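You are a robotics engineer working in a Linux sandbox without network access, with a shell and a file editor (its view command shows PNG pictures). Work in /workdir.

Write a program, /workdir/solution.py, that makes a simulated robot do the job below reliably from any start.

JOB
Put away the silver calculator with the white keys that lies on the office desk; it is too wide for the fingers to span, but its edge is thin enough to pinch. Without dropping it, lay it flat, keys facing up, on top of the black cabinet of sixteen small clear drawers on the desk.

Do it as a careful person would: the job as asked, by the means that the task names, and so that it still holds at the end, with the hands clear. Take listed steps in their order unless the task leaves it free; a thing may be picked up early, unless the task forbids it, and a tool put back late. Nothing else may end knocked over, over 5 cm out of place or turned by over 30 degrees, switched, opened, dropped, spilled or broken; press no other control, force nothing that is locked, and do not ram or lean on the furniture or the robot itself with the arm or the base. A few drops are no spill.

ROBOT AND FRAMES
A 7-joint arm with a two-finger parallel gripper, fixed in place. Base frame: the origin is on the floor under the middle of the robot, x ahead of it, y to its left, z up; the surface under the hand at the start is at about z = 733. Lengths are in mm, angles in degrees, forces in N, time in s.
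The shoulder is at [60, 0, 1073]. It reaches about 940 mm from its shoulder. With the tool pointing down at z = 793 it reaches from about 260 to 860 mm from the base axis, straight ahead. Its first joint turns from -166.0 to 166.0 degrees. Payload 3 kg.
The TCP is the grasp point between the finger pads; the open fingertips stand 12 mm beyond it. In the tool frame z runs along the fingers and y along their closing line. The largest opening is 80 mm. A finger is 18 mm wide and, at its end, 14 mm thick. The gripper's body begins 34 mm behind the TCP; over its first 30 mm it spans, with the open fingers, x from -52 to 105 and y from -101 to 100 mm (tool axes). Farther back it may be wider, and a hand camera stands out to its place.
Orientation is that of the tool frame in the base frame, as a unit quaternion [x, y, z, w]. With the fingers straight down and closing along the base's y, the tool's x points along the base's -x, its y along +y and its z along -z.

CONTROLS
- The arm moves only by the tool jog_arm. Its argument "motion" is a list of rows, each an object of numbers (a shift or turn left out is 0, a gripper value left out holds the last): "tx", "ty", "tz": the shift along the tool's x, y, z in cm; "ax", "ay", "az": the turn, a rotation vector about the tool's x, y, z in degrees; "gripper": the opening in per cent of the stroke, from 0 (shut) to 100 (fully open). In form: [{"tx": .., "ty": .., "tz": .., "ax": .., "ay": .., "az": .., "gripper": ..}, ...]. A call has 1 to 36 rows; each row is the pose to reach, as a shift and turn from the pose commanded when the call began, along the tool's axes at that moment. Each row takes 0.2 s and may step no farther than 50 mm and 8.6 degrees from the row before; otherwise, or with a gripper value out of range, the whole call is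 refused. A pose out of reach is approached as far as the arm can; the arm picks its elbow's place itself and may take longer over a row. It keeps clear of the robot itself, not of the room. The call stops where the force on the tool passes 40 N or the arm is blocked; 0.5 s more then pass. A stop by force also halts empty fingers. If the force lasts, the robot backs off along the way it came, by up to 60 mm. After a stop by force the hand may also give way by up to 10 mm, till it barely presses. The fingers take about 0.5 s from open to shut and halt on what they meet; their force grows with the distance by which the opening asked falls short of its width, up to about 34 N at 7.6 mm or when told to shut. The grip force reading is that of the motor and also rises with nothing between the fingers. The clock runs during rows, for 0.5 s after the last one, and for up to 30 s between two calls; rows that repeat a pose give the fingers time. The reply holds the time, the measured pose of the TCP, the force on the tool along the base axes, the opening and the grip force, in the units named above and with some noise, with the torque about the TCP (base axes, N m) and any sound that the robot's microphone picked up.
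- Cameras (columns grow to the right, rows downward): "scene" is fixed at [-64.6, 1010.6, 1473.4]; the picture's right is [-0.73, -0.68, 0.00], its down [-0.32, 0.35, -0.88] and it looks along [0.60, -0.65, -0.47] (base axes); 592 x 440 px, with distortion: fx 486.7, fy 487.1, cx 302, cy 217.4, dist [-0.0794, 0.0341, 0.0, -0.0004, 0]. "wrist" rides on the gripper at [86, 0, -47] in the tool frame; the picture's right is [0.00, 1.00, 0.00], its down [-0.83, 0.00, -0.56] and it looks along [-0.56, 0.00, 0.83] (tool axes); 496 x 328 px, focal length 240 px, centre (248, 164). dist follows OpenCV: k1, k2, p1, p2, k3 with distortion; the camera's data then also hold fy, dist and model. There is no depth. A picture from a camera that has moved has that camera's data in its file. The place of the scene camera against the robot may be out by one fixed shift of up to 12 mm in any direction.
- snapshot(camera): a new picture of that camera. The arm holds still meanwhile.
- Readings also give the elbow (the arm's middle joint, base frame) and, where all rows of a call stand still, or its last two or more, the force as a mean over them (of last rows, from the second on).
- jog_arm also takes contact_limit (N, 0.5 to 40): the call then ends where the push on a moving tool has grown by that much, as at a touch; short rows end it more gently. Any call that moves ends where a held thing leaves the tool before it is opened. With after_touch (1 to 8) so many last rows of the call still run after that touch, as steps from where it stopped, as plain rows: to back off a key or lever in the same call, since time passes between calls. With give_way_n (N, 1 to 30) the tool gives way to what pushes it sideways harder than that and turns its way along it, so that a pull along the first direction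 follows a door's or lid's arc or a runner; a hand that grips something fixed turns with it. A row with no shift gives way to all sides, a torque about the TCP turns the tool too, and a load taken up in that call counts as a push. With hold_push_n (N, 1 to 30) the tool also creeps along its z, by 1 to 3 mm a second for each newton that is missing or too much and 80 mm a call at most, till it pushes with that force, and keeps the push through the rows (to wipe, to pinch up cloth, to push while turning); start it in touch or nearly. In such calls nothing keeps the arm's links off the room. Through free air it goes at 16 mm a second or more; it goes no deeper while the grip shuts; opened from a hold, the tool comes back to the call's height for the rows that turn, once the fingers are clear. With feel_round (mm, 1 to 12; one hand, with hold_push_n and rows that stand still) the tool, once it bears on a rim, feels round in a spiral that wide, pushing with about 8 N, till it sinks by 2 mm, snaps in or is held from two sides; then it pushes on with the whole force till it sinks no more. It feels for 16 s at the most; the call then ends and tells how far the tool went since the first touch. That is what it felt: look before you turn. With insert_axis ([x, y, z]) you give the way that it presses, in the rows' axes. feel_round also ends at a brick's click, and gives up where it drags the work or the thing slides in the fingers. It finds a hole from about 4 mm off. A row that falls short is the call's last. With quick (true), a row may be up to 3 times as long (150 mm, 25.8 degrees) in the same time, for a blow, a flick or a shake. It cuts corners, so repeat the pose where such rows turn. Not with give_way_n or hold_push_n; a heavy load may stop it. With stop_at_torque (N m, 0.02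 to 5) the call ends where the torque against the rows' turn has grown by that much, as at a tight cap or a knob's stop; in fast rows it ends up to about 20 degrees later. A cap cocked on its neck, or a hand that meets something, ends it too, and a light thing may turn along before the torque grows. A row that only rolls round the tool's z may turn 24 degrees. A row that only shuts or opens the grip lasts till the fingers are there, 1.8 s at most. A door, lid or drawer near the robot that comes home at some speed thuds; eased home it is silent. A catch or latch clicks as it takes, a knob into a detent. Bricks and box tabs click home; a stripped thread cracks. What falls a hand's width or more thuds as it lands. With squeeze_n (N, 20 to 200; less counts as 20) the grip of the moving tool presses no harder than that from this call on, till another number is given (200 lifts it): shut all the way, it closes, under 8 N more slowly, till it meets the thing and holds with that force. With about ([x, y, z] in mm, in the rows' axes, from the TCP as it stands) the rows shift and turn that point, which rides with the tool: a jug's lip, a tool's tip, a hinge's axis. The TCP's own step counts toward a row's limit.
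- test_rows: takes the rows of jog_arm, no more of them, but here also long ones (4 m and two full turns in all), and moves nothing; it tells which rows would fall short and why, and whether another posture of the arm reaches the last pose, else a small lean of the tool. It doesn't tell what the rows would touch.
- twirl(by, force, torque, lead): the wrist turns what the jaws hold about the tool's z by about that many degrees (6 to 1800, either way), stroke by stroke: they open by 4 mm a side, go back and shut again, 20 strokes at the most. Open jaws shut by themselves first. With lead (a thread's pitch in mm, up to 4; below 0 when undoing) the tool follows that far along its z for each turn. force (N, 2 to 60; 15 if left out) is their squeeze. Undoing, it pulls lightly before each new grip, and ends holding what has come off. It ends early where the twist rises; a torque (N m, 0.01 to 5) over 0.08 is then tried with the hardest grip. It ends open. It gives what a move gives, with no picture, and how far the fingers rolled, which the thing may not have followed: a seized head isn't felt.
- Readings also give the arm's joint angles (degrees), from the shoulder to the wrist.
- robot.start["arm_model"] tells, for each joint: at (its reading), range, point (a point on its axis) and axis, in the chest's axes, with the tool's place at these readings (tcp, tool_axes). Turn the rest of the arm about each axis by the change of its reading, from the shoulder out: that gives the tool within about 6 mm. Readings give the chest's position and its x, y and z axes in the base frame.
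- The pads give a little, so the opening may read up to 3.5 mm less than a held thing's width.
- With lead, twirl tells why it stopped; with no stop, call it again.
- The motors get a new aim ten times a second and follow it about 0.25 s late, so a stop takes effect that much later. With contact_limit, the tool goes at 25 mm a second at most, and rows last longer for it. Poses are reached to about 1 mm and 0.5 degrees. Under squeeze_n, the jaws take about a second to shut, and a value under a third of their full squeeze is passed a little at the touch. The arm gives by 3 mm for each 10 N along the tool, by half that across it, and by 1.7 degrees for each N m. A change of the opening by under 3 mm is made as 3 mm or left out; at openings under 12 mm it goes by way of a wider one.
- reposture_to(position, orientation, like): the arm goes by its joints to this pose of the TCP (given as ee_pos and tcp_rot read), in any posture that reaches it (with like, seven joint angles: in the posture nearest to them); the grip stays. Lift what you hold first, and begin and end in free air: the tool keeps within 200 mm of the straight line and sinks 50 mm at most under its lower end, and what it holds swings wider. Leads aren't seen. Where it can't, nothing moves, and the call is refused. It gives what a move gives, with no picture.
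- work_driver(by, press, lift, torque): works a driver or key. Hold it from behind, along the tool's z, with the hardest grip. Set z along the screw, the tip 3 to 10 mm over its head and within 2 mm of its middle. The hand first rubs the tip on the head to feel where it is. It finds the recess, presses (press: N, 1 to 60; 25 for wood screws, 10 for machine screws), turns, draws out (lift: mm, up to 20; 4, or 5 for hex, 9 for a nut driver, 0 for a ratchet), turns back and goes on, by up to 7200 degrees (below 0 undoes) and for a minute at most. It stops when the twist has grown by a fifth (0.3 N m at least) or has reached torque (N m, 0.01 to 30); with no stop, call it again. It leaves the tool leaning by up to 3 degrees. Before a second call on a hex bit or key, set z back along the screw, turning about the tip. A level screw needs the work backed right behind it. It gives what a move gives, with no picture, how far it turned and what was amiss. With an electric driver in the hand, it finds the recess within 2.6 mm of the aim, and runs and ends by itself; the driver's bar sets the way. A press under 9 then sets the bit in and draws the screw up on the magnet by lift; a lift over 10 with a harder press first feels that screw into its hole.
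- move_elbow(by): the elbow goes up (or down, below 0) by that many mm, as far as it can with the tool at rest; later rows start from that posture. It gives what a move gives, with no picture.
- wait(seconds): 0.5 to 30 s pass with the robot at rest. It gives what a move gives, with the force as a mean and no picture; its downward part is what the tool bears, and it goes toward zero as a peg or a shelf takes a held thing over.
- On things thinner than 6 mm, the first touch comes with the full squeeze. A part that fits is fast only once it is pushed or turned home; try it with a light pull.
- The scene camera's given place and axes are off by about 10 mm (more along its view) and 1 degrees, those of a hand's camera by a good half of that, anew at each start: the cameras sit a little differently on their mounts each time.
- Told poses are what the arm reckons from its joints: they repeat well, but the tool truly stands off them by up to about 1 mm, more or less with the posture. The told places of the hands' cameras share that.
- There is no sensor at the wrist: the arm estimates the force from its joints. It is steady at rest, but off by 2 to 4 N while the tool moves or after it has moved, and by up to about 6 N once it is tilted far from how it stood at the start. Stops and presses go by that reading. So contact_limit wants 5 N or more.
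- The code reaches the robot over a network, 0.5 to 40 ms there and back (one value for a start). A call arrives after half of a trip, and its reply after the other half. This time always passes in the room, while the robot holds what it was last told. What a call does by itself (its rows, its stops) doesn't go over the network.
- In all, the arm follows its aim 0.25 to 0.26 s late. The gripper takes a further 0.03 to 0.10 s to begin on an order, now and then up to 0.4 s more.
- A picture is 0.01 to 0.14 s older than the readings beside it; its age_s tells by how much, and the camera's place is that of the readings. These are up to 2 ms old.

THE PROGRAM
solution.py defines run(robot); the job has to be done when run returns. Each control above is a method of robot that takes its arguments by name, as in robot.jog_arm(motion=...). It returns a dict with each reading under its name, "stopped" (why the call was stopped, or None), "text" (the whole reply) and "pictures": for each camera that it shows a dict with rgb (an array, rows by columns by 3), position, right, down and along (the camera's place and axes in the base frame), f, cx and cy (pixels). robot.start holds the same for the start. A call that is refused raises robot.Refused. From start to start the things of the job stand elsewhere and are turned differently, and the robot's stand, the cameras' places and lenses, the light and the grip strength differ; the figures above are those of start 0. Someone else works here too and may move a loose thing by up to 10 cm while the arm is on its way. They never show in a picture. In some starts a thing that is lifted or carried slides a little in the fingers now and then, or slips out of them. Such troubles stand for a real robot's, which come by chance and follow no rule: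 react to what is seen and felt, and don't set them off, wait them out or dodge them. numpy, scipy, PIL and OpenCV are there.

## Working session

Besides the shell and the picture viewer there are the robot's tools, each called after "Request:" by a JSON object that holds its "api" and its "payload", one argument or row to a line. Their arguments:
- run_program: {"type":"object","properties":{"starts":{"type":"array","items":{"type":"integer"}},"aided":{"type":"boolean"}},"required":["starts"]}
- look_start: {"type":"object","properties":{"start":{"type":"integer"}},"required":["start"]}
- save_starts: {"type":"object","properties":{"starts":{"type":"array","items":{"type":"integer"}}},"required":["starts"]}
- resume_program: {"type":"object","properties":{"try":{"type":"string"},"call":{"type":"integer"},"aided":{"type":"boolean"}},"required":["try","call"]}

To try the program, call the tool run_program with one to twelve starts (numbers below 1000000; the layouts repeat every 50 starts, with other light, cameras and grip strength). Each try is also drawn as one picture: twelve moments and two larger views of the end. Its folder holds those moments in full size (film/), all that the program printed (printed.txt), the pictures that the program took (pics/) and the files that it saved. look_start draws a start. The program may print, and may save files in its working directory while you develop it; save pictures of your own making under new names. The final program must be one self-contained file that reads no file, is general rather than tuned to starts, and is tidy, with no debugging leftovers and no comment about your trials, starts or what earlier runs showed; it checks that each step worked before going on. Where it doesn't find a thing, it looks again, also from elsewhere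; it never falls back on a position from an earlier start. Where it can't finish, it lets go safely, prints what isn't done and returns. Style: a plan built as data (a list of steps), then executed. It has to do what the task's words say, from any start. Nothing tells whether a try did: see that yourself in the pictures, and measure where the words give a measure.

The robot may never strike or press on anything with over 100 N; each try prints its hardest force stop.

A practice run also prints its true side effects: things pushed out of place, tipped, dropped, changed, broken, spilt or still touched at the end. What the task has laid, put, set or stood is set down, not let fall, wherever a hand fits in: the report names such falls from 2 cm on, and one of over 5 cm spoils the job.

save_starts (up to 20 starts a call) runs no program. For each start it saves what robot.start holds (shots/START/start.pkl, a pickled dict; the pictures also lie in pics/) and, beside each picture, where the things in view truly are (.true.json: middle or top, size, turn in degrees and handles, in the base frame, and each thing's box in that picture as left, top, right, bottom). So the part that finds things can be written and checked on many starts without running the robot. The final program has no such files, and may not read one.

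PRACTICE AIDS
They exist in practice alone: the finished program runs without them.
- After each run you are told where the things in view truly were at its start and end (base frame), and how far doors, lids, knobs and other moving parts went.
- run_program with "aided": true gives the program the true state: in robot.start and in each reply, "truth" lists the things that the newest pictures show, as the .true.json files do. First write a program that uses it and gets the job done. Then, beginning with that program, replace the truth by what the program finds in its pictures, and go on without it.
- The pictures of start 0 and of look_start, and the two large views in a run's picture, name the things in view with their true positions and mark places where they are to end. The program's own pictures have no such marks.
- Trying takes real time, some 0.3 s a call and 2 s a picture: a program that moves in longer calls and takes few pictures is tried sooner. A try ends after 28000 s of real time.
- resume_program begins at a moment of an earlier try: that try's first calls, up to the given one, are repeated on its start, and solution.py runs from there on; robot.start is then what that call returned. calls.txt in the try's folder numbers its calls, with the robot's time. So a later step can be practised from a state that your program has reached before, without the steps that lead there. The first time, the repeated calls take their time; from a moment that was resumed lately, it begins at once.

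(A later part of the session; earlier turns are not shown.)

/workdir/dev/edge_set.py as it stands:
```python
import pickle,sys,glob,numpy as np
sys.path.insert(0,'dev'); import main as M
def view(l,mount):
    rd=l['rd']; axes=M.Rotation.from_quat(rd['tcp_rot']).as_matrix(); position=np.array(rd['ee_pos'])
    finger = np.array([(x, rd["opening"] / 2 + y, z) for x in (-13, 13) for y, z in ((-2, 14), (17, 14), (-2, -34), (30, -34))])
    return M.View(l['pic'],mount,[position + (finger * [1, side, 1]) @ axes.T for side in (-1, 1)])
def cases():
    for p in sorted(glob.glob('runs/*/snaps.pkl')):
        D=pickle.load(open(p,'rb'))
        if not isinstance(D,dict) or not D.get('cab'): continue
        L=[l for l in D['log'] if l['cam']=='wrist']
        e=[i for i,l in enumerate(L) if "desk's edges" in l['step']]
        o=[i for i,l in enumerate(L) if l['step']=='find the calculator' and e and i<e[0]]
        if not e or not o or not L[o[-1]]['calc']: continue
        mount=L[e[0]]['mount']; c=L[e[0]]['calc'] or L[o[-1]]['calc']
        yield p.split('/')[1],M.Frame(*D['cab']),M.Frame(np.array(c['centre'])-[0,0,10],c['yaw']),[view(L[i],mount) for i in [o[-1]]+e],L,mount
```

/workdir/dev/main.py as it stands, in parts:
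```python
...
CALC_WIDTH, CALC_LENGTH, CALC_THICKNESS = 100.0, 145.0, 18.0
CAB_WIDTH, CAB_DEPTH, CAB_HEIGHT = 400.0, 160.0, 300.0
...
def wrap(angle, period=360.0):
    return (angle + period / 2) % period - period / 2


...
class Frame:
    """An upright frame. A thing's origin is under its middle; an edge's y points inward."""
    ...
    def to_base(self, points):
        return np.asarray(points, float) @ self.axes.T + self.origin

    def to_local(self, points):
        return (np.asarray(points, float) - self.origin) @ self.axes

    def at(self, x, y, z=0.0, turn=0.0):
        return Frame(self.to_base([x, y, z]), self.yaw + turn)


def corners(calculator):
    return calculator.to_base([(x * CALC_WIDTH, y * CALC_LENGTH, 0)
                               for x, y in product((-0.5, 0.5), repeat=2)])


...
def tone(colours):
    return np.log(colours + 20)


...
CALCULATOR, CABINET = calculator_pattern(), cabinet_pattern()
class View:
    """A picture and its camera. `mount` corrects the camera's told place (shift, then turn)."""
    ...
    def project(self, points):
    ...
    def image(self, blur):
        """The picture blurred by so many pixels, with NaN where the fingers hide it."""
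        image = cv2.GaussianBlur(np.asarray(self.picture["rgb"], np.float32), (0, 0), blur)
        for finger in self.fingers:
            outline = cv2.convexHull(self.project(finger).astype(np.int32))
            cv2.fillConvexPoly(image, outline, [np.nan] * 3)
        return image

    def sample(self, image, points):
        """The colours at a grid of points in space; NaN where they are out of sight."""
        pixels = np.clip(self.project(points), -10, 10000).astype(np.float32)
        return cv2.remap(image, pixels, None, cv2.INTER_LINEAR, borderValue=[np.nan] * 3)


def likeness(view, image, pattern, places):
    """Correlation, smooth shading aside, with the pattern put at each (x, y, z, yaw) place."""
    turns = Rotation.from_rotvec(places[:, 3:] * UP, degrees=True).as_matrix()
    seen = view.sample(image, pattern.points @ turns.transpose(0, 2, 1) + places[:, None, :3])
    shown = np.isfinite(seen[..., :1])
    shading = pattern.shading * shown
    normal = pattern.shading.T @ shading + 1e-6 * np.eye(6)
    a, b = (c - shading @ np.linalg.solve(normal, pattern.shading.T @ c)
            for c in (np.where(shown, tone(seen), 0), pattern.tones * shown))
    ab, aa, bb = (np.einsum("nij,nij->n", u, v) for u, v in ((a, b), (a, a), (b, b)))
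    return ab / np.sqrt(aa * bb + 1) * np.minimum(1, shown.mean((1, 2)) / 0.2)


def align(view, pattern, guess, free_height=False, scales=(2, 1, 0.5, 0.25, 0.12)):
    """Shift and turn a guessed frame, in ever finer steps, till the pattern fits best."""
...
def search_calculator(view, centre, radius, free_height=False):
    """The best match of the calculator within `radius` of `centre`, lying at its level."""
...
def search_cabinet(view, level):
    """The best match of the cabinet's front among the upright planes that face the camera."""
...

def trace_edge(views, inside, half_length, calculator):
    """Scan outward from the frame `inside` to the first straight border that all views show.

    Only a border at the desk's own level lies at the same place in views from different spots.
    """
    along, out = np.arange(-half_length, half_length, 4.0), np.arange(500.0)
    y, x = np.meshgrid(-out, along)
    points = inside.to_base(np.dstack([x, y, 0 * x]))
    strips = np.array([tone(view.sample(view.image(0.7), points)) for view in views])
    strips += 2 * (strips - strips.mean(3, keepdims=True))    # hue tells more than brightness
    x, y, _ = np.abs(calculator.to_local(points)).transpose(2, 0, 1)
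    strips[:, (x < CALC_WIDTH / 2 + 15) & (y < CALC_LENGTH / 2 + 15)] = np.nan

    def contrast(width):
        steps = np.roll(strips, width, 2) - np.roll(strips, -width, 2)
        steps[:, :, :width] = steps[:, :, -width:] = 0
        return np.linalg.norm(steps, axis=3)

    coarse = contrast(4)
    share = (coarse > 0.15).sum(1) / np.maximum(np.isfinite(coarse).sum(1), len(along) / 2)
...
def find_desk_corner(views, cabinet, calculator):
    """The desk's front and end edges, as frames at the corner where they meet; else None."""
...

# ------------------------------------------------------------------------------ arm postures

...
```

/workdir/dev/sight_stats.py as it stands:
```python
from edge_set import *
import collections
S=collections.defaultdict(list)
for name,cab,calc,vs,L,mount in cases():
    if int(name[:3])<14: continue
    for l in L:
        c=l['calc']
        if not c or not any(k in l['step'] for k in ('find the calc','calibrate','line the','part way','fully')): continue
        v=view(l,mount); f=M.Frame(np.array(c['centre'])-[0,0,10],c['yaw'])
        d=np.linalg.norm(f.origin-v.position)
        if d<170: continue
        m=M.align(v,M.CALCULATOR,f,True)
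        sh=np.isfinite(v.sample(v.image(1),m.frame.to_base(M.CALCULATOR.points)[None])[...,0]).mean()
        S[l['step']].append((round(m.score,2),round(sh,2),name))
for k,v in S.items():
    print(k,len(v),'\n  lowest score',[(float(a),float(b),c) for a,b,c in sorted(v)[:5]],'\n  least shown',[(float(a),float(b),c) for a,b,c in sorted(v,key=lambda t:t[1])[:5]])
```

```bash
cd /workdir && python3 dev/edge_stats.py; python3 dev/sight_stats.py
```

```text
008_start1 10 [31.    0.65  0.62  1.   80.    0.01  0.01  0.99 96.    0.06  0.06  0.98]
008_start11 2 [ 37.     0.49   0.41   1.    80.     0.05   0.03   1.   110.     0.06   0.04   1.  ]
009_start0 2 [24.    0.61  0.51  1.   58.    0.04  0.03  1.   78.    0.07  0.07  1.  ]
009_start1 2 [31.    0.67  0.47  0.99 68.    0.03  0.01  0.99 74.    0.06  0.05  0.99]
009_start2 2 [15.    0.55  0.41  0.99 79.    0.03  0.01  0.97 80.    0.05  0.02  0.99]
009_start3 2 [31.    0.45  0.41  1.   54.    0.02  0.01  0.97 77.    0.06  0.05  0.98]
009_start4 2 [ 21.     0.71   0.51   1.    80.     0.04   0.01   1.   101.     0.07   0.06   1.  ]
009_start5 2 [30.    0.57  0.53  0.98 58.    0.04  0.01  0.99 82.    0.07  0.05  0.99]
009_start6 2 [29.    0.56  0.44  1.   80.    0.03  0.01  0.96 97.    0.08  0.06  0.97]
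010_start0 2 [23.    0.6   0.52  1.   58.    0.04  0.03  1.   78.    0.07  0.05  1.  ]
010_start1 2 [31.    0.69  0.43  1.   67.    0.03  0.01  0.97 74.    0.06  0.05  0.97]
010_start10 2 [36.    0.53  0.42  0.97 78.    0.03  0.01  1.   79.    0.05  0.01  0.99]
010_start13 2 [41.    0.5   0.33  0.98 80.    0.01  0.    0.97 94.    0.06  0.03  0.99]
010_start7 2 [41.    0.67  0.45  0.98 56.    0.04  0.03  0.98 86.    0.08  0.05  0.99]
010_start8 2 [ 24.     0.63   0.43   1.    80.     0.03   0.01   0.99 110.     0.05   0.04   1.  ]
010_start9 2 [38.    0.56  0.43  0.99 58.    0.03  0.01  1.   78.    0.06  0.05  1.  ]
012_start14 2 [30.    0.59  0.41  1.   74.    0.03  0.01  1.   79.    0.04  0.03  1.  ]
012_start15 2 [18.    0.52  0.48  1.   56.    0.03  0.01  1.   65.    0.06  0.02  1.  ]
012_start16 2 [32.    0.57  0.39  1.   53.    0.03  0.01  0.97 84.    0.08  0.04  0.99]
012_start17 2 [ 28.     0.53   0.47   1.    80.     0.04   0.01   1.   110.     0.05   0.04   1.  ]
012_start18 2 [ 44.     0.68   0.38   1.    80.     0.04   0.01   1.   110.     0.1    0.05   1.  ]
012_start19 2 [39.    0.61  0.47  0.99 37.    0.04  0.02  0.98 37.    0.09  0.06  0.99]
012_start20 2 [51.    0.67  0.5   0.99 36.    0.04  0.    0.93 58.    0.09  0.07  0.94]
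012_start21 2 [ 27.     0.59   0.52   1.    80.     0.04   0.03   1.   110.     0.09   0.06   1.  ]
012_start22 2 [37.    0.62  0.54  1.   44.    0.05  0.05  1.   71.    0.13  0.1   0.99]
014_start12 2 [40.    0.64  0.47  1.   80.    0.03  0.01  0.99 94.    0.07  0.04  0.98]
014_start23 2 [43.    0.6   0.47  0.99 36.    0.04  0.02  1.   60.    0.08  0.06  0.98]
014_start24 2 [39.    0.5   0.5   0.99 53.    0.02  0.02  0.97 80.    0.06  0.04  0.97]
014_start25 2 [ 9.    0.6   0.4   0.99 68.    0.03  0.01  0.97 74.    0.06  0.05  0.99]
014_start26 2 [29.    0.52  0.4   0.99 72.    0.04  0.01  1.   83.    0.05  0.03  1.  ]
015_start23 2 [43.    0.65  0.47  1.   37.    0.04  0.02  1.   60.    0.09  0.06  0.98]
015_start26 2 [31.    0.56  0.39  0.99 71.    0.03  0.01  1.   82.    0.05  0.04  1.  ]
015_start28 2 [29.    0.53  0.35  0.99 60.    0.03  0.    0.96 85.    0.04  0.03  0.98]
015_start29 2 [33.    0.6   0.41  0.99 80.    0.03  0.01  0.96 96.    0.06  0.05  0.99]
015_start30 2 [31.    0.53  0.43  1.   46.    0.04  0.02  0.99 76.    0.1   0.06  0.99]
015_start73 2 [44.    0.65  0.56  1.   47.    0.04  0.02  0.98 70.    0.11  0.06  0.99]
016_start11 2 [ 37.     0.52   0.39   1.    80.     0.05   0.01   1.   110.     0.06   0.04   1.  ]
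016_start31 2 [41.    0.59  0.4   0.99 80.    0.04  0.01  0.96 97.    0.06  0.05  0.97]
016_start32 2 [33.    0.53  0.41  1.   46.    0.04  0.02  0.96 66.    0.09  0.07  0.97]
016_start33 2 [38.    0.6   0.34  0.99 61.    0.05  0.03  0.97 80.    0.08  0.05  0.99]
017_start34 2 [35.    0.56  0.47  0.99 80.    0.05  0.04  0.99 89.    0.07  0.06  0.99]
017_start57 2 [41.    0.61  0.48  0.98 80.    0.03  0.01  0.99 94.    0.07  0.05  1.  ]
017_start59 2 [39.    0.53  0.39  1.   80.    0.03  0.01  1.   88.    0.05  0.04  0.99]
017_start62 2 [42.    0.6   0.47  0.97 80.    0.03  0.01  0.97 84.    0.09  0.06  0.99]
017_start68 2 [ 45.     0.58   0.42   1.    80.     0.     0.     1.   110.     0.03   0.03   1.  ]
017_start70 2 [43.    0.68  0.49  1.   37.    0.02  0.02  1.   62.    0.1   0.09  0.99]
022_start111 2 [34.    0.51  0.44  1.   80.    0.03  0.01  0.99 87.    0.04  0.04  0.98]
022_start126 2 [27.    0.49  0.41  1.   71.    0.03  0.01  1.   83.    0.06  0.04  0.99]
022_start160 2 [38.    0.53  0.47  1.   72.    0.04  0.03  0.96 74.    0.05  0.02  0.98]
022_start212 2 [43.    0.55  0.43  1.   80.    0.03  0.    0.96 81.    0.05  0.04  0.98]
022_start58 2 [20.    0.62  0.43  1.   73.    0.03  0.03  0.99 75.    0.05  0.03  0.98]
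022_start62 2 [43.    0.59  0.47  0.99 80.    0.03  0.01  0.99 84.    0.08  0.07  0.99]
023_start12 2 [37.    0.61  0.45  1.   77.    0.03  0.03  0.99 94.    0.06  0.05  0.98]
023_start127 2 [27.    0.57  0.47  1.   79.    0.04  0.01  0.97 98.    0.06  0.05  0.99]
023_start58 2 [20.    0.68  0.45  1.   74.    0.03  0.01  0.97 75.    0.05  0.01  0.98]
023_start59 2 [39.    0.52  0.33  1.   80.    0.03  0.01  1.   88.    0.05  0.04  1.  ]
023_start69 2 [41.    0.56  0.44  0.99 37.    0.04  0.02  0.99 40.    0.08  0.06  0.98]
023_start7 2 [41.    0.57  0.43  0.98 56.    0.04  0.01  0.98 83.    0.07  0.05  0.99]
024_start105 2 [30.    0.61  0.47  0.98 51.    0.01  0.    0.97 78.    0.05  0.03  0.98]
024_start122 2 [39.    0.6   0.58  0.99 41.    0.05  0.02  0.97 64.    0.1   0.06  0.98]
024_start129 2 [34.    0.56  0.36  0.99 62.    0.03  0.02  0.98 63.    0.08  0.05  1.  ]
024_start133 2 [38.    0.58  0.31  0.99 75.    0.03  0.01  0.96 79.    0.07  0.05  0.97]
024_start262 2 [31.    0.57  0.41  1.   80.    0.03  0.01  0.95 96.    0.07  0.06  0.98]
024_start312 2 [44.    0.57  0.41  1.   80.    0.03  0.01  0.99 94.    0.06  0.05  0.98]
024_start56 2 [29.    0.53  0.41  0.99 73.    0.03  0.    0.97 74.    0.05  0.05  0.97]
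024_start72 2 [38.    0.58  0.54  0.99 44.    0.05  0.04  0.99 72.    0.12  0.09  0.99]
024_start81 2 [41.    0.45  0.33  0.99 68.    0.03  0.01  0.96 86.    0.04  0.03  0.97]
027_start156 2 [29.    0.56  0.43  0.99 63.    0.03  0.03  0.99 85.    0.06  0.05  0.99]
027_start172 2 [40.    0.62  0.62  1.   40.    0.03  0.02  0.97 65.    0.08  0.06  0.97]
027_start201 2 [32.    0.59  0.4   1.   71.    0.03  0.01  0.97 72.    0.05  0.05  0.99]
027_start202 2 [ 18.     0.61   0.47   1.    80.     0.04   0.01   1.   110.     0.07   0.05   1.  ]
027_start203 2 [31.    0.47  0.38  0.98 54.    0.03  0.02  0.96 76.    0.07  0.05  0.98]
027_start204 2 [21.    0.56  0.44  1.   80.    0.06  0.03  0.99 93.    0.08  0.05  0.99]
027_start214 2 [ 31.     0.59   0.43   0.99  80.     0.03   0.01   0.97 110.     0.05   0.05   0.98]
027_start215 2 [29.    0.53  0.44  0.99 61.    0.03  0.01  1.   80.    0.06  0.05  0.99]
027_start217 2 [ 25.     0.45   0.37   1.    80.     0.03   0.01   0.99 110.     0.05   0.03   0.99]
027_start220 2 [53.    0.65  0.57  1.   36.    0.02  0.    0.97 60.    0.08  0.04  0.97]
027_start221 2 [ 28.     0.52   0.42   1.    80.     0.03   0.01   1.   110.     0.05   0.05   1.  ]
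027_start25 2 [ 9.    0.57  0.41  1.   67.    0.03  0.    0.99 72.    0.07  0.04  0.99]
031_start42 2 [58.    0.63  0.48  1.   16.    0.19  0.06  1.   34.    0.16  0.14  1.  ]
81
[ 9.    0.32  0.29  0.97 16.    0.    0.    0.93 34.    0.03  0.01  0.94]
[33.    0.57  0.43  1.   72.    0.03  0.01  0.99 81.    0.06  0.05  0.99]
[ 58.     0.71   0.62   1.    80.     0.19   0.07   1.   110.     0.16   0.14   1.  ]
find the calculator 116 
  lowest score [(0.0, 0.0, '014_start12'), (0.06, 1.0, '031_start42'), (0.08, 1.0, '031_start42'), (0.09, 1.0, '031_start42'), (0.09, 1.0, '031_start42')] 
  least shown [(0.0, 0.0, '014_start12'), (0.95, 0.66, '022_start160'), (0.93, 0.94, '017_start68'), (0.94, 0.96, '022_start160'), (0.94, 1.0, '014_start12')]
calibrate the hand camera 168 
  lowest score [(0.76, 1.0, '027_start221'), (0.77, 1.0, '027_start214'), (0.81, 1.0, '023_start7'), (0.82, 1.0, '016_start11'), (0.83, 1.0, '014_start27')] 
  least shown [(0.91, 1.0, '014_start12'), (0.91, 1.0, '014_start12'), (0.92, 1.0, '014_start12'), (0.86, 1.0, '014_start23'), (0.92, 1.0, '014_start23')]
line the calculator up with the edge 212 
  lowest score [(0.75, 0.43, '022_start62'), (0.83, 0.71, '027_start220'), (0.84, 0.27, '027_start203'), (0.85, 1.0, '023_start69'), (0.9, 0.85, '014_start23')] 
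  least shown [(0.84, 0.27, '027_start203'), (0.75, 0.43, '022_start62'), (0.83, 0.71, '027_start220'), (0.9, 0.85, '014_start23'), (0.9, 0.91, '014_start23')]
push it part way over the edge 56 
  lowest score [(0.21, 1.0, '031_start42'), (0.89, 1.0, '014_start26'), (0.89, 1.0, '015_start26'), (0.89, 1.0, '022_start126'), (0.91, 1.0, '017_start62')] 
  least shown [(0.94, 1.0, '014_start12'), (0.94, 1.0, '014_start24'), (0.93, 1.0, '014_start25'), (0.89, 1.0, '014_start26'), (0.94, 1.0, '014_start27')]
push it fully onto the top 106 
  lowest score [(0.84, 1.0, '015_start30'), (0.84, 1.0, '016_start11'), (0.84, 1.0, '016_start11'), (0.84, 1.0, '027_start202'), (0.84, 1.0, '027_start202')] 
  least shown [(0.88, 1.0, '014_start12'), (0.87, 1.0, '014_start12'), (0.88, 1.0, '014_start24'), (0.88, 1.0, '014_start24'), (0.88, 1.0, '014_start25')]
```

```bash
cd /workdir && cat > dev/edge_stats2.py <<'E'
from edge_set import *
import cv2
np.set_printoptions(suppress=True,precision=2,linewidth=200)
def strips_of(views,inside,calc,half=200):
    along, out = np.arange(-half, half, 4.0), np.arange(400.0)
    y, x = np.meshgrid(-out, along)
    points = inside.to_base(np.dstack([x, y, 0 * x]))
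    strips=np.array([M.tone(v.sample(v.image(0.7), points)) for v in views])
    x, y, _ = np.abs(calc.to_local(points)).transpose(2, 0, 1)
    strips[:, (x < 65) & (y < 87.5)] = np.nan
    return strips
T=[]
for name,cab,calc,vs,L,mount in cases():
    E=M.find_desk_corner(vs[-2:],cab,calc)
    f=cab.to_local(E[0].at(-250,0).origin)[1]; e=cab.to_local(E[1].at(180,0).origin)[0]
    if '031' in name: e=265
    T.append([(strips_of(vs[-2:],cab.at(10,-300),calc),int(-300-f)),(strips_of(vs[-2:],cab.at(180,f+220,turn=90),calc),int(e-180))])
for hue,thr in ((2,.15),(2,.2),(2,.25),(4,.2),(4,.25),(4,.3),(6,.25),(6,.3),(6,.35)):
    R=[]
    for t in T:
        row=[]
        for s,k in t:
            s=s+hue*(s-s.mean(3,keepdims=True))
            st=np.roll(s,4,2)-np.roll(s,-4,2); st[:,:,:4]=st[:,:,-4:]=0
            co=np.linalg.norm(st,axis=3); n=np.isfinite(co).sum(1)
            plain=((co<thr).sum(1)/np.maximum(n,25)).max(0)
            row+=[plain[:k-11].min(),plain[k-8:k+5].min(),n[:,k].min()]
        R.append(row)
    R=np.array(R); print(hue,thr,'min',R.min(0),'med',np.median(R,0),'max',R.max(0))
E
python3 dev/edge_stats2.py
```

```text
2 0.15 min [ 0.54  0.   56.    0.84  0.   26.  ] med [  0.64   0.   100.     0.95   0.01  94.  ] max [  0.78   0.02 100.     0.99   0.05 100.  ]
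2 0.2 min [ 0.73  0.   56.    0.93  0.   26.  ] med [  0.83   0.01 100.     0.98   0.03  94.  ] max [  0.94   0.04 100.     1.     0.09 100.  ]
2 0.25 min [ 0.86  0.   56.    0.96  0.   26.  ] med [  0.94   0.02 100.     0.98   0.07  94.  ] max [  0.97   0.07 100.     1.     0.15 100.  ]
4 0.2 min [ 0.59  0.   56.    0.91  0.   26.  ] med [  0.74   0.   100.     0.97   0.01  94.  ] max [  0.91   0.02 100.     0.99   0.05 100.  ]
4 0.25 min [ 0.79  0.   56.    0.95  0.   26.  ] med [  0.9    0.01 100.     0.98   0.02  94.  ] max [  0.97   0.04 100.     1.     0.08 100.  ]
4 0.3 min [ 0.92  0.   56.    0.96  0.   26.  ] med [  0.96   0.01 100.     0.98   0.04  94.  ] max [  0.98   0.05 100.     1.     0.1  100.  ]
6 0.25 min [ 0.61  0.   56.    0.91  0.   26.  ] med [  0.78   0.   100.     0.97   0.01  94.  ] max [  0.95   0.02 100.     0.99   0.06 100.  ]
6 0.3 min [ 0.82  0.   56.    0.95  0.   26.  ] med [  0.93   0.01 100.     0.98   0.02  94.  ] max [  0.98   0.03 100.     1.     0.08 100.  ]
6 0.35 min [ 0.94  0.   56.    0.96  0.   26.  ] med [  0.96   0.01 100.     0.98   0.03  94.  ] max [  0.98   0.05 100.     1.     0.11 100.  ]
```

```bash
cd /workdir && python3 - <<'E'
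s=open('dev/main.py').read()
a=s.index('def trace_edge'); b=s.index('# ------------------------------------------------------------------------------ arm postures')
s=s[:a]+'''def trace_edge(views, inside, calculator):
    """Scan outward from the frame `inside` for as far as some view shows bare desk.

    That is the desk's edge only if all views show one straight border there; else gives None.
    Only a border at the desk's own level lies at the same place in views from different spots.
    """
    along, out = np.arange(-200, 200, 4.0), np.arange(500.0)
    y, x = np.meshgrid(-out, along)
    points = inside.to_base(np.dstack([x, y, 0 * x]))
    strips = np.array([tone(view.sample(view.image(0.7), points)) for view in views])
    strips += 4 * (strips - strips.mean(3, keepdims=True))    # hue tells more than brightness
    x, y, _ = np.abs(calculator.to_local(points)).transpose(2, 0, 1)
    strips[:, (x < CALC_WIDTH / 2 + 15) & (y < CALC_LENGTH / 2 + 15)] = np.nan

    def contrast(width):
        steps = np.roll(strips, width, 2) - np.roll(strips, -width, 2)
        steps[:, :, :width] = steps[:, :, -width:] = 0
        return np.linalg.norm(steps, axis=3)

    coarse = contrast(4)
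    bare = (coarse < 0.3).sum(1) > np.maximum((coarse > 0.3).sum(1), len(along) / 8)
    stop = bare.any(0).argmin()
    near = np.nan_to_num(contrast(2)[:, :, stop:stop + 14])
    clear, ys = near.max(2) > 0.15, -out[stop + near.argmax(2)]
    if not clear.any():
        return None
    offset, slope = least_squares(lambda line: (line[0] + line[1] * along - ys)[clear],
                                  [np.median(ys[clear]), 0], loss="cauchy").x
    on_line = clear & (np.abs(offset + slope * along - ys) < 3)
    if np.any(on_line.sum(1) < np.maximum(0.7 * clear.sum(1), len(along) / 4)):
        return None
    return inside.at(0, offset, turn=np.degrees(slope))


def find_desk_corner(views, cabinet, calculator):
    """The desk's front and end edges, as frames at the corner where they meet; else None."""
    front = trace_edge(views, cabinet.at(10, -300), calculator)
    if front:
        y = cabinet.to_local(front.origin)[1] + 220
        end = trace_edge(views, cabinet.at(CAB_WIDTH / 2 - 20, y, turn=90), calculator)
        if end and abs(wrap(end.yaw - front.yaw - 90)) < 2:
            front = front.at(front.to_local(end.origin)[0], 0)
            return front, end.at(end.to_local(front.origin)[0], 0)
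    return None


'''+s[b:]
open('dev/main.py','w').write(s)
E
cat > dev/edge_test.py <<'E'
from edge_set import *
import main_v9 as O
from multiprocessing import Pool
np.set_printoptions(suppress=True,precision=2,linewidth=200)
src=open('dev/main.py').read()
def variant(src):
    a=src.index('def trace_edge'); b=src.index('# ------------------------------------------------------------------------------ arm postures')
    t=src[a:b].replace("""    x, y, _ = np.abs(calculator.to_local(points)).transpose(2, 0, 1)
    strips[""","""    for c in calculator:
      x, y, _ = np.abs(c.to_local(points)).transpose(2, 0, 1)
      strips[""").replace("    if np.any(on_line","    STAT.append((on_line.sum(1)/np.maximum(1,clear.sum(1))).min())\n    if np.any(on_line")
    g=dict(vars(M)); g['STAT']=[]; exec(t,g); return g
N,OO=variant(src),variant(open('dev/main_v9.py').read())
C=[c[:4] for c in cases()]
def diff(E,F): return [F[0].to_local(E[0].at(-g,0).origin)[1] for g in (65,350)]+[F[1].to_local(E[1].at(g,0).origin)[1] for g in (80,290)]
def one(i):
    name,cab,calc,vs=C[i]; N['STAT'].clear()
    E=N['find_desk_corner'](vs[-2:],cab,[calc]); F=OO['find_desk_corner'](vs[-2:],cab,[calc])
    if not E: print(name,'NONE',N['STAT']); return None
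    d=diff(E,F)+N['STAT'][:2]; rng=np.random.default_rng(i); res=np.zeros((2,3),int)
    for k in range(12):
        fake=(E[0].at(-rng.uniform(40,400),rng.uniform(15,110)) if k%2 else E[1].at(rng.uniform(40,400),rng.uniform(15,110))).at(0,0,turn=rng.uniform(0,180))
        for j,g in enumerate((N,OO)):
            G=g['find_desk_corner'](vs[-2:],cab,[calc,fake])
            res[j,0 if not G else 1 if np.abs(diff(G,E)).max()<3 else 2]+=1
            if j==0 and G and np.abs(diff(G,E)).max()>=3: print(name,np.array(diff(G,E)))
    return name,d,res
with Pool(4) as p: R=[r for r in p.map(one,range(len(C))) if r]
D=np.array([r[1] for r in R if '031' not in r[0]]); print(len(R),D.min(0),D.mean(0),D.max(0),sep='\n'); print([np.array(r[1]) for r in R if '031' in r[0]])
print('none/ok/wrong new,old',sum(r[2] for r in R))
E
OMP_NUM_THREADS=1 python3 dev/edge_test.py
```

```text
017_start68 NONE [np.float64(0.6721311475409836)]
010_start13 NONE [np.float64(0.68)]
010_start8 NONE [np.float64(0.6551724137931034)]
027_start221 [-3.33 -0.07 -0.04  0.04]
031_start42 NONE [np.float64(0.91), np.float64(0.6333333333333333)]
009_start4 NONE [np.float64(0.65)]
008_start1 NONE [np.float64(0.92), np.float64(0.65625)]
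024_start129 NONE [np.float64(0.86), np.float64(0.6774193548387096)]
027_start220 NONE [np.float64(0.6907216494845361)]
73
[-2.13 -3.66 -0.78 -0.26  0.7   0.72]
[-0.28 -0.24 -0.01  0.16  0.86  0.89]
[1.7  0.9  0.81 0.81 0.98 1.  ]
[]
none/ok/wrong new,old [[ 85 790   1]
 [ 35 777  64]]
```

```bash
cd /workdir && python3 - <<'E'
s=open('dev/main.py').read()
old='''    on_line = clear & (np.abs(offset + slope * along - ys) < 3)
    if np.any(on_line.sum(1) < np.maximum(0.7 * clear.sum(1), len(along) / 4)):
        return None
'''
assert old in s
s=s.replace(old,'')
old=s[s.index("    coarse = contrast(4)\n"):s.index("    offset, slope = least_squares(lambda line")]
new='''    coarse = contrast(4)
    plain, marked = (coarse < 0.3).sum(1), (coarse > 0.3).sum(1)    # hidden spots count as neither
    stop = (plain > np.maximum(marked, len(along) / 8)).any(0).argmin()
    border = (marked > np.maximum(4 * plain, len(along) / 5)).all(0)
    if not border[stop:stop + 8].any():
        return None
    near = np.nan_to_num(contrast(2)[:, :, stop:stop + 12])
    clear, ys = near.max(2) > 0.15, -out[stop + near.argmax(2)]
'''
s=s.replace(old,new)
open('dev/main.py','w').write(s)
E
sed -i 's/+N\[.STAT.\]\[:2\]//' dev/edge_test.py; OMP_NUM_THREADS=1 python3 dev/edge_test.py
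```

```text
010_start13 [-5.36 -0.86  0.01 -0.03]
027_start221 [-3.33 -0.07 -0.05  0.05]
81
[-1.98 -6.34 -0.9  -0.31]
[-0.26 -0.3   0.    0.15]
[1.72 0.9  0.82 0.76]
[array([-0.39,  0.21, 18.61, 19.11])]
none/ok/wrong new,old [[ 16 954   2]
 [ 41 837  94]]
```

```bash
cd /workdir && cat > dev/edge_test2.py <<'E'
from edge_set import *
from multiprocessing import Pool
np.set_printoptions(suppress=True,precision=2,linewidth=200)
src=open('dev/main.py').read()
def variant(src,*reps):
    a=src.index('def trace_edge'); b=src.index('# ------------------------------------------------------------------------------ arm postures')
    t=src[a:b]
    for x,y in reps: assert x in t,x; t=t.replace(x,y)
    g=dict(vars(M)); exec(t,g); return g
V={'old':variant(open('dev/main_v9.py').read()),'new':variant(src),'w10':variant(src,('stop + 12','stop + 10')),'w9':variant(src,('stop + 12','stop + 9')),
 'ramp':variant(src,('near.argmax(2)','(near * 0.85 ** np.arange(12)).argmax(2)')),
 'first':variant(src,('near.argmax(2)','((near > 0.25) & (near >= np.roll(near, -1, 2))).argmax(2)'),('> 0.15','> 0.25'))}
C=[c[:4] for c in cases()]
def one(i):
    name,cab,calc,vs=C[i]; out=[]
    B=V['first']['find_desk_corner'](vs[-2:],cab,calc)
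    for g in V.values():
        E=g['find_desk_corner'](vs[-2:],cab,calc)
        out.append([M.wrap(E[1].yaw-E[0].yaw-90)]+[B[0].to_local(E[0].at(-g,0).origin)[1] for g in (65,350)]+[B[1].to_local(E[1].at(g,0).origin)[1] for g in (80,290)])
    return out
with Pool(4) as p: R=np.array(p.map(one,range(len(C)-1)))
for j,k in enumerate(V): print(k,'mean',R[:,j].mean(0),'sd',R[:,j].std(0),'min',R[:,j].min(0),'max',R[:,j].max(0))
E
OMP_NUM_THREADS=1 python3 dev/edge_test2.py
```

```text
old mean [-0.58 -0.81 -1.14 -0.03 -0.21] sd [0.36 0.94 1.97 0.26 0.22] min [-1.31 -4.2  -5.75 -1.   -0.84] max [0.39 0.78 2.5  0.44 0.36]
new mean [-0.55 -1.08 -1.45 -0.03 -0.06] sd [0.23 0.87 1.62 0.11 0.09] min [-1.41 -3.35 -5.2  -0.59 -0.31] max [-0.03  1.05 -0.12  0.18  0.21]
w10 mean [-0.53 -1.12 -1.38 -0.02 -0.07] sd [0.23 0.83 1.58 0.1  0.09] min [-1.1  -3.37 -5.19 -0.55 -0.42] max [ 0.07  0.6  -0.08  0.14  0.16]
w9 mean [-0.52 -1.16 -1.36 -0.03 -0.06] sd [0.21 0.87 1.58 0.11 0.09] min [-1.02 -3.4  -5.19 -0.64 -0.44] max [0.07 0.49 0.08 0.15 0.16]
ramp mean [-0.76  1.11 -0.2   1.35  1.22] sd [0.37 0.61 1.82 0.3  0.53] min [-1.52 -1.06 -4.43  0.58  0.36] max [0.07 2.29 2.97 2.   3.26]
first mean [-0.47 -0.   -0.    0.    0.  ] sd [0.47 0.   0.   0.   0.  ] min [-1.25 -0.   -0.   -0.   -0.  ] max [0.52 0.   0.   0.   0.  ]
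```

```bash
cd /workdir && cat > dev/edge_test3.py <<'E'
exec(open('dev/edge_test2.py').read().split('with Pool')[0])
import cv2
with Pool(4) as p: R=np.array(p.map(one,range(len(C)-1)))
idx=list(np.argsort(R[:,1,2])[[0,3,6]])+[int(np.argmin(R[:,1,2]-R[:,0,2])),int(np.argmax(R[:,1,2]))]
rows=[]
for i in idx:
    name,cab,calc,vs=C[i]; print(name,R[i,:,2])
    E={k:V[k]['find_desk_corner'](vs[-2:],cab,calc)[0] for k in ('old','new','first')}
    x,y=np.meshgrid(np.arange(-470,30,.7),np.arange(20,-20,-.2)); P=E['new'].to_base(np.dstack([x,y,0*x]))
    ims=[]
    for v in vs[-2:]:
        im=np.clip(np.nan_to_num(v.sample(v.image(.5),P),nan=255)*1.5,0,255).astype(np.uint8)
        for k,col in (('old',(255,0,0)),('new',(0,255,0)),('first',(0,128,255))):
            d=E[k].to_local(P)[...,1]; im[(abs(d)<.15)&((x//7+len(k)+(k=='old'))%6==0)]=col
        ims.append(im)
    rows.append(np.hstack(ims))
cv2.imwrite('/tmp/e.png',np.vstack(rows)[...,::-1])
E
OMP_NUM_THREADS=1 python3 dev/edge_test3.py
```

```text
017_start57 [-5.75 -5.2  -5.19 -5.19 -3.86 -0.  ]
014_start12 [-4.56 -4.79 -4.81 -4.84 -4.   -0.  ]
024_start312 [-4.62 -4.64 -4.48 -4.48 -3.25 -0.  ]
017_start68 [ 2.06 -4.33 -3.23 -2.4   2.22 -0.  ]
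014_start27 [ 0.12 -0.12 -0.12 -0.13  0.89  0.  ]
```

View /tmp/e.png

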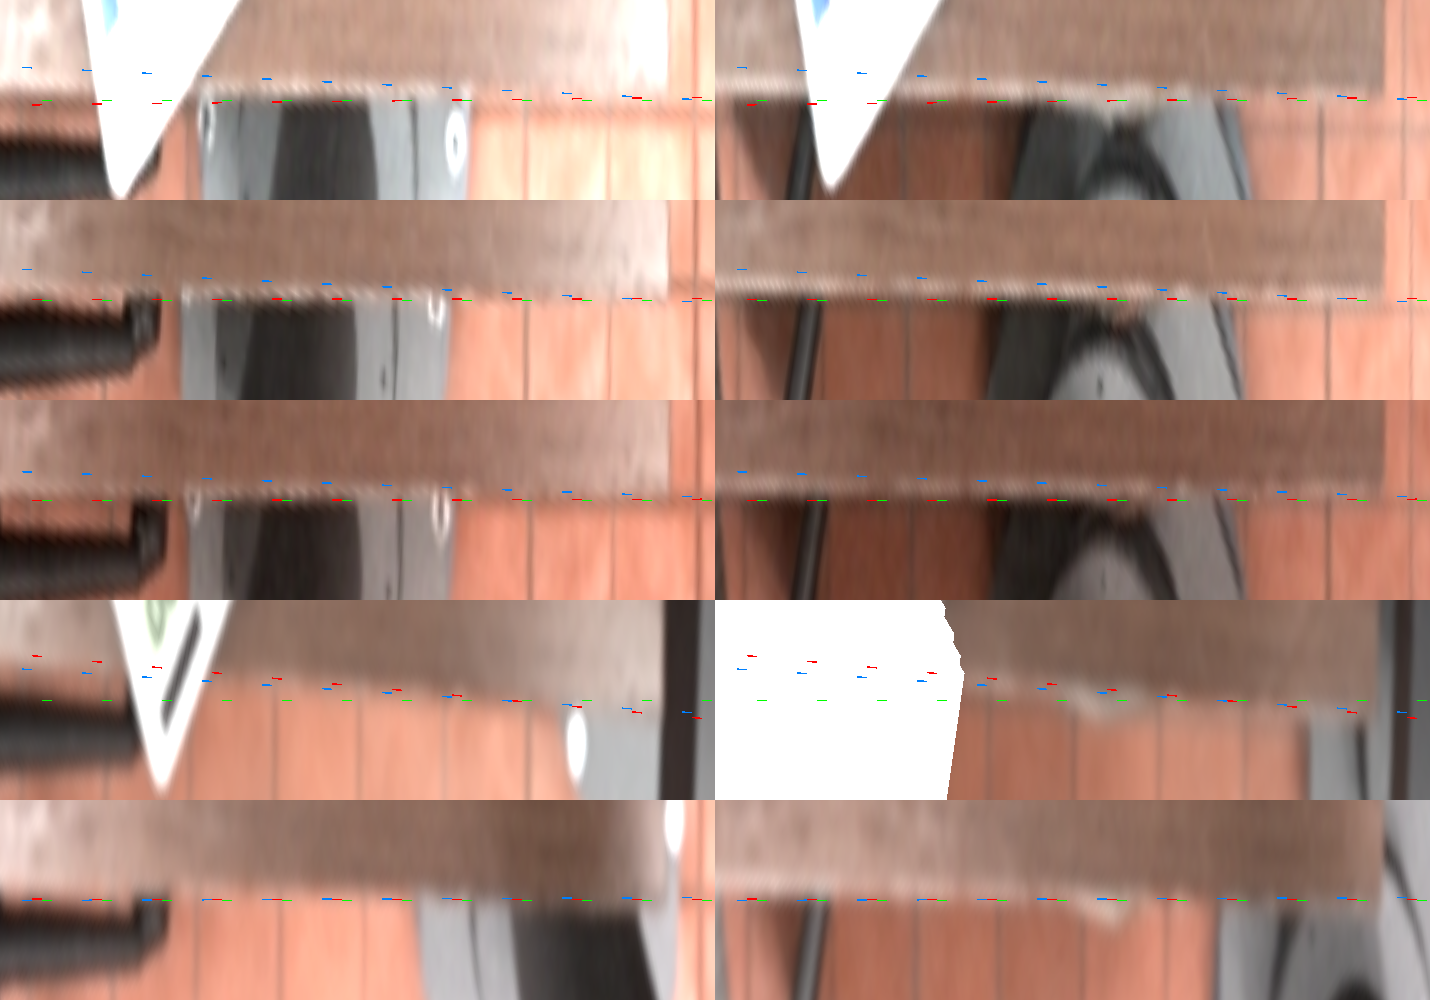

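```bash
cd /workdir && cat > dev/edge_test4.py <<'E'
exec(open('dev/edge_test2.py').read().split("V={")[0])
C=[c[:4] for c in cases()]
g=variant(src,("    return inside.at(0, offset","    print(stop,offset,np.degrees(slope));print(np.where(clear,-ys-stop,-1).astype(int))\n    return inside.at(0, offset"))
for name,cab,calc,vs in C:
    if name=='017_start68': g['find_desk_corner'](vs[-2:],cab,calc)
V={'first':variant(open('dev/main_v9.py').read()),'new':variant(src),'l1':variant(src,('cauchy','soft_l1')),
   'm2':variant(src,('stop:stop + 12','stop - 2:stop + 10'),('stop + near','stop - 2 + near')),
   'm2l1':variant(src,('stop:stop + 12','stop - 2:stop + 10'),('stop + near','stop - 2 + near'),('cauchy','soft_l1')),
   'nan':variant(src,('np.nan_to_num(contrast(2)[:, :, stop:stop + 12])','contrast(2)[:, :, stop:stop + 12]'),('> 0.15','> 0.3'))}
exec("def one"+open('dev/edge_test2.py').read().split("def one")[1])
E
OMP_NUM_THREADS=1 python3 dev/edge_test4.py
```

```text
306 -312.6682814099067 1.2236384358452657
[[10 10 10 11 11 11 11 11 11 11 11 11 11 11 11 11 11 11 -1 -1 -1 -1 -1 -1 -1 -1 -1 -1 -1 -1 -1 -1 -1 -1 -1  9  5  4  4  4  4  5  5  5  5  5  5  5  4  4  3  4  4  4  4  4  4  3  3  3  3  3  3  3  3
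   4  4  4  4  4  4  3  4  4  4  4  5  4  4  4  4  4  4  4  4  4  4  4  5  4  4  4  4  6 11  7  5  5  6  5]
 [-1 -1 -1 -1 -1 -1 -1 -1 -1 -1 -1 -1 -1 -1 -1 -1 -1 -1 -1 -1 -1 -1 -1 -1 -1 -1 -1 -1 -1 -1 -1 -1 -1 -1 -1 -1 -1 -1 -1  8  6  7  7  7  7  7  6  7  7  7  7  7  7  6  7  8  8  9  9  9  9 10 10 10 10
  10  9  9  9  9  8  9  9  3  4  3  2  3  3  4  4  4  4  4  4  3  3  3  4  4  4  3  8  3  4  3  9  8  8  8]]
74 -78.46874394751643 -0.18271199413811662
[[4 3 4 4 4 4 4 4 5 5 5 5 5 5 4 4 5 5 4 4 4 4 3 3 3 4 4 4 3 2 2 2 2 2 2 2 4 4 3 2 2 2 2 2 2 2 3 2 2 3 3 3 3 2 3 3 3 4 3 4 4 3 4 4 4 4 4 4 4 4 5 5 5 5 6 6 6 6 5 5 5 5 5 5 5 5 5 5 5 5 4 4 5 5 6 6 6 6
  6 5]
 [4 4 3 4 4 4 4 4 5 4 5 5 4 4 4 4 4 4 4 5 5 5 4 4 4 4 4 4 5 4 4 4 4 5 5 5 5 4 4 4 4 5 5 5 5 5 4 4 4 4 5 5 5 5 4 4 4 5 5 4 5 5 5 5 5 5 5 5 5 6 6 6 6 5 5 7 7 6 6 6 6 6 6 6 6 5 5 3 3 2 2 2 2 2 3 3 3 3
  3 2]]
first mean [-0.58 -0.   -0.    0.    0.  ] sd [0.36 0.   0.   0.   0.  ] min [-1.31 -0.   -0.   -0.   -0.  ] max [0.39 0.   0.   0.   0.  ]
new mean [-0.55 -0.26 -0.3   0.    0.15] sd [0.23 0.6  1.15 0.26 0.2 ] min [-1.41 -1.98 -6.34 -0.9  -0.31] max [-0.03  1.72  0.9   0.82  0.76]
l1 mean [-0.54 -0.25 -0.38 -0.04  0.21] sd [0.19 0.63 1.1  0.24 0.23] min [-1.22 -2.21 -6.01 -0.67 -0.53] max [-0.09  1.62  0.96  0.74  0.73]
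m2 mean [-0.53 -0.31 -0.23  0.    0.15] sd [0.22 0.58 1.   0.26 0.2 ] min [-1.1  -2.1  -5.25 -0.85 -0.37] max [0.07 1.85 0.93 0.98 0.79]
m2l1 mean [-0.5  -0.28 -0.25 -0.02  0.25] sd [0.2  0.63 1.   0.26 0.22] min [-0.98 -2.19 -5.14 -0.68 -0.48] max [0.02 1.79 1.   0.9  0.77]
nan mean [-0.6  -0.2  -0.31  0.09  0.1 ] sd [0.26 0.61 1.15 0.3  0.21] min [-1.42 -1.41 -6.24 -0.8  -0.29] max [-0.01  2.49  0.89  1.21  0.76]
```

```bash
cd /workdir && cat > dev/edge_test4.py <<'E'
exec(open('dev/edge_test2.py').read().split("V={")[0])
C=[c[:4] for c in cases()]
V={'first':variant(open('dev/main_v9.py').read())}
for w in (9,10,11):
  for loss in ('cauchy','soft_l1'):
    V[f'{w}{loss}']=variant(src,('stop + 12',f'stop + {w}'),('near.max(2) > 0.15',f'(near.max(2) > 0.15) & (near.argmax(2) < {w-1})'),('cauchy',loss))
exec("def one"+open('dev/edge_test2.py').read().split("def one")[1])
for j,k in enumerate(V): print(k,[(C[i][0],round(R[i,j,2],1)) for i in np.argsort(R[:,j,2])[:3]])
E
OMP_NUM_THREADS=1 python3 dev/edge_test4.py
```

```text
first mean [-0.58 -0.   -0.    0.    0.  ] sd [0.36 0.   0.   0.   0.  ] min [-1.31 -0.   -0.   -0.   -0.  ] max [0.39 0.   0.   0.   0.  ]
9cauchy mean [-0.52 -0.18 -0.04  0.01  0.15] sd [0.24 0.66 0.83 0.26 0.2 ] min [-1.08 -3.   -2.74 -0.85 -0.41] max [0.09 2.08 1.25 1.   0.84]
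9soft_l1 mean [-0.5  -0.07 -0.01 -0.01  0.25] sd [0.21 0.7  0.85 0.26 0.2 ] min [-0.97 -2.81 -2.72 -0.63 -0.37] max [-0.01  2.39  1.27  0.99  0.78]
10cauchy mean [-0.51 -0.27 -0.12  0.    0.15] sd [0.23 0.61 0.84 0.25 0.2 ] min [-1.08 -2.89 -2.75 -0.85 -0.37] max [0.06 1.98 0.97 1.   0.8 ]
10soft_l1 mean [-0.49 -0.19 -0.1  -0.01  0.25] sd [0.21 0.66 0.87 0.25 0.2 ] min [-0.95 -2.77 -2.83 -0.62 -0.38] max [0.   1.97 1.05 0.93 0.74]
11cauchy mean [-0.52 -0.29 -0.18  0.01  0.15] sd [0.21 0.54 0.88 0.26 0.2 ] min [-1.   -1.43 -3.02 -0.86 -0.34] max [-0.01  1.91  0.97  0.94  0.79]
11soft_l1 mean [-0.5  -0.25 -0.18 -0.01  0.25] sd [0.19 0.61 0.91 0.25 0.21] min [-0.91 -2.06 -3.25 -0.63 -0.43] max [-0.08  1.9   1.05  0.84  0.77]
first [('010_start13', np.float64(-0.0)), ('014_start24', np.float64(-0.0)), ('027_start172', np.float64(-0.0))]
9cauchy [('012_start14', np.float64(-2.7)), ('014_start26', np.float64(-2.7)), ('022_start160', np.float64(-2.3))]
9soft_l1 [('012_start14', np.float64(-2.7)), ('014_start26', np.float64(-2.7)), ('017_start68', np.float64(-2.6))]
10cauchy [('012_start14', np.float64(-2.8)), ('023_start58', np.float64(-2.8)), ('014_start26', np.float64(-2.7))]
10soft_l1 [('017_start68', np.float64(-2.8)), ('012_start14', np.float64(-2.8)), ('023_start58', np.float64(-2.7))]
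11cauchy [('023_start58', np.float64(-3.0)), ('014_start26', np.float64(-2.8)), ('012_start14', np.float64(-2.8))]
11soft_l1 [('017_start68', np.float64(-3.3)), ('023_start58', np.float64(-3.1)), ('012_start14', np.float64(-2.8))]
```

```bash
cd /workdir && python3 - <<'E'
s=open('dev/main.py').read()
old=s[s.index("    near = np.nan_to_num(contrast(2)"):s.index("    offset, slope = least_squares(lambda line")]
new='''    near = np.nan_to_num(contrast(2)[:, :, stop:stop + 11])
    clear, ys = near.max(2) > np.maximum(0.15, near[..., -1]), -out[stop + near.argmax(2)]
'''
s=s.replace(old,new)
old='''    if not border[stop:stop + 8].any():
        return None
'''
s=s.replace(old,'').replace(new,new+'''    if not (border[stop:stop + 8].any() and clear.any()):
        return None
''')
old="    return ab / np.sqrt(aa * bb + 1) * np.minimum(1, shown.mean((1, 2)) / 0.2)\n"
assert old in s
s=s.replace(old,'''    trust = np.minimum(1, shown.mean((1, 2)) / 0.4) ** 0.5    # a small part may fit by chance
    return trust * ab / np.sqrt(aa * bb + 1)
''')
open('dev/main.py','w').write(s)
E
OMP_NUM_THREADS=1 python3 dev/edge_test.py
cat > dev/sight_stats2.py <<'E'
from edge_set import *
import main_v9 as O
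from multiprocessing import Pool
C=[c for c in cases() if int(c[0][:3])>=14]
def one(i):
    name,cab,calc,vs,L,mount=C[i]; close=[];fp=[];cb=[]; rng=np.random.default_rng(i)
    for l in L:
        c=l['calc']; v=view(l,mount)
        if l['step']=='find the cabinet':
            v=view(l,np.zeros(6)); a=M.search_cabinet(v,733); b=O.search_cabinet(v,733)
            cb.append((round(a.score,2),round(b.score,2),round(np.linalg.norm(a.frame.origin-cab.origin)),name))
        if not c or not any(k in l['step'] for k in ('find the calc','line the','part way','fully')): continue
        f=M.Frame(np.array(c['centre'])-[0,0,10],c['yaw'])
        if np.linalg.norm(f.origin-v.position)<170:
            m=M.align(v,M.CALCULATOR,f); sh=np.isfinite(v.sample(v.image(1),m.frame.to_base(M.CALCULATOR.points)[None])[...,0]).mean()
            close.append((round(m.score,2),round(O.align(v,O.CALCULATOR,f).score,2),round(sh,2),round(np.abs(M.corners(m.frame)-M.corners(f)).max(),1),name))
        else:
            p=dict(l['pic']); rgb=np.array(p['rgb']).copy(); mask=np.zeros(rgb.shape[:2],np.uint8)
            P=np.vstack([M.corners(f)+[0,0,z] for z in (0,22)]); cv=M.cv2
            cv.fillConvexPoly(mask,cv.convexHull(v.project(P).astype(np.int32)),255); mask=cv.dilate(mask,np.ones((9,9),np.uint8))
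            p['rgb']=cv.inpaint(rgb,mask,3,cv.INPAINT_TELEA); w=M.View(p,mount,v.fingers)
            fp.append((round(M.search_calculator(w,f.origin,150).score,2),round(O.search_calculator(w,f.origin,150).score,2),name))
    return close,fp,cb
with Pool(4) as p: R=p.map(one,range(len(C)))
cl,fp,cb=(sum((r[k] for r in R),[]) for k in range(3))
pr=lambda L:print([tuple(float(x) if not isinstance(x,str) else x for x in t) for t in L])
print(len(cl)); pr(sorted(cl)[:12]); pr(sorted(cl,key=lambda t:t[2])[:4]); pr(sorted(cl,key=lambda t:-t[3])[:4])
print(len(fp)); pr(sorted(fp)[-5:]); pr(sorted(fp,key=lambda t:t[1])[-5:])
pr([t for t in cb if t[0]!=t[1] and max(t[:2])>.6])
E
time OMP_NUM_THREADS=1 python3 dev/sight_stats2.py
```

```text
010_start13 [-5.05 -0.79  0.06 -0.03]
027_start221 [-3.32 -0.08 -0.06  0.03]
81
[-1.43 -3.02 -0.86 -0.34]
[-0.29 -0.18  0.01  0.15]
[1.91 0.97 0.94 0.79]
[array([-0.37,  0.21, 18.62, 19.15])]
none/ok/wrong new,old [[ 17 953   2]
 [ 41 854  77]]
254
[(0.08, 0.07, 0.07, 15.7, '014_start12'), (0.27, 0.27, 0.59, 14.1, '014_start23'), (0.39, 0.39, 0.72, 0.7, '027_start221'), (0.4, 0.4, 0.73, 1.9, '027_start172'), (0.41, 0.41, 0.74, 5.8, '015_start23'), (0.42, 0.42, 0.72, 2.1, '024_start122'), (0.44, 0.44, 0.69, 10.8, '014_start27'), (0.45, 0.45, 0.78, 4.7, '027_start214'), (0.47, 0.47, 0.74, 4.2, '027_start201'), (0.47, 0.47, 0.79, 2.3, '023_start69'), (0.47, 0.5, 0.35, 0.6, '014_start26'), (0.48, 0.48, 0.79, 1.6, '023_start69')]
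[(0.08, 0.07, 0.07, 15.7, '014_start12'), (0.62, 0.87, 0.19, 2.3, '027_start217'), (0.68, 0.94, 0.21, 2.7, '017_start59'), (0.68, 0.93, 0.22, 3.7, '015_start23')]
[(0.08, 0.07, 0.07, 15.7, '014_start12'), (0.27, 0.27, 0.59, 14.1, '014_start23'), (0.57, 0.57, 0.75, 12.2, '027_start25'), (0.62, 0.72, 0.31, 11.7, '027_start25')]
490
[(0.56, 0.65, '023_start127'), (0.56, 0.73, '027_start220'), (0.61, 0.61, '027_start221'), (0.63, 0.63, '024_start312'), (0.64, 0.71, '016_start32')]
[(0.28, 0.64, '022_start111'), (0.56, 0.65, '023_start127'), (0.48, 0.67, '023_start58'), (0.64, 0.71, '016_start32'), (0.56, 0.73, '027_start220')]
[(0.9, 0.91, 25.0, '017_start70'), (0.62, 0.84, 23.0, '027_start156')]
real	8m15.339s
user	15m54.706s
sys	0m16.169s
```

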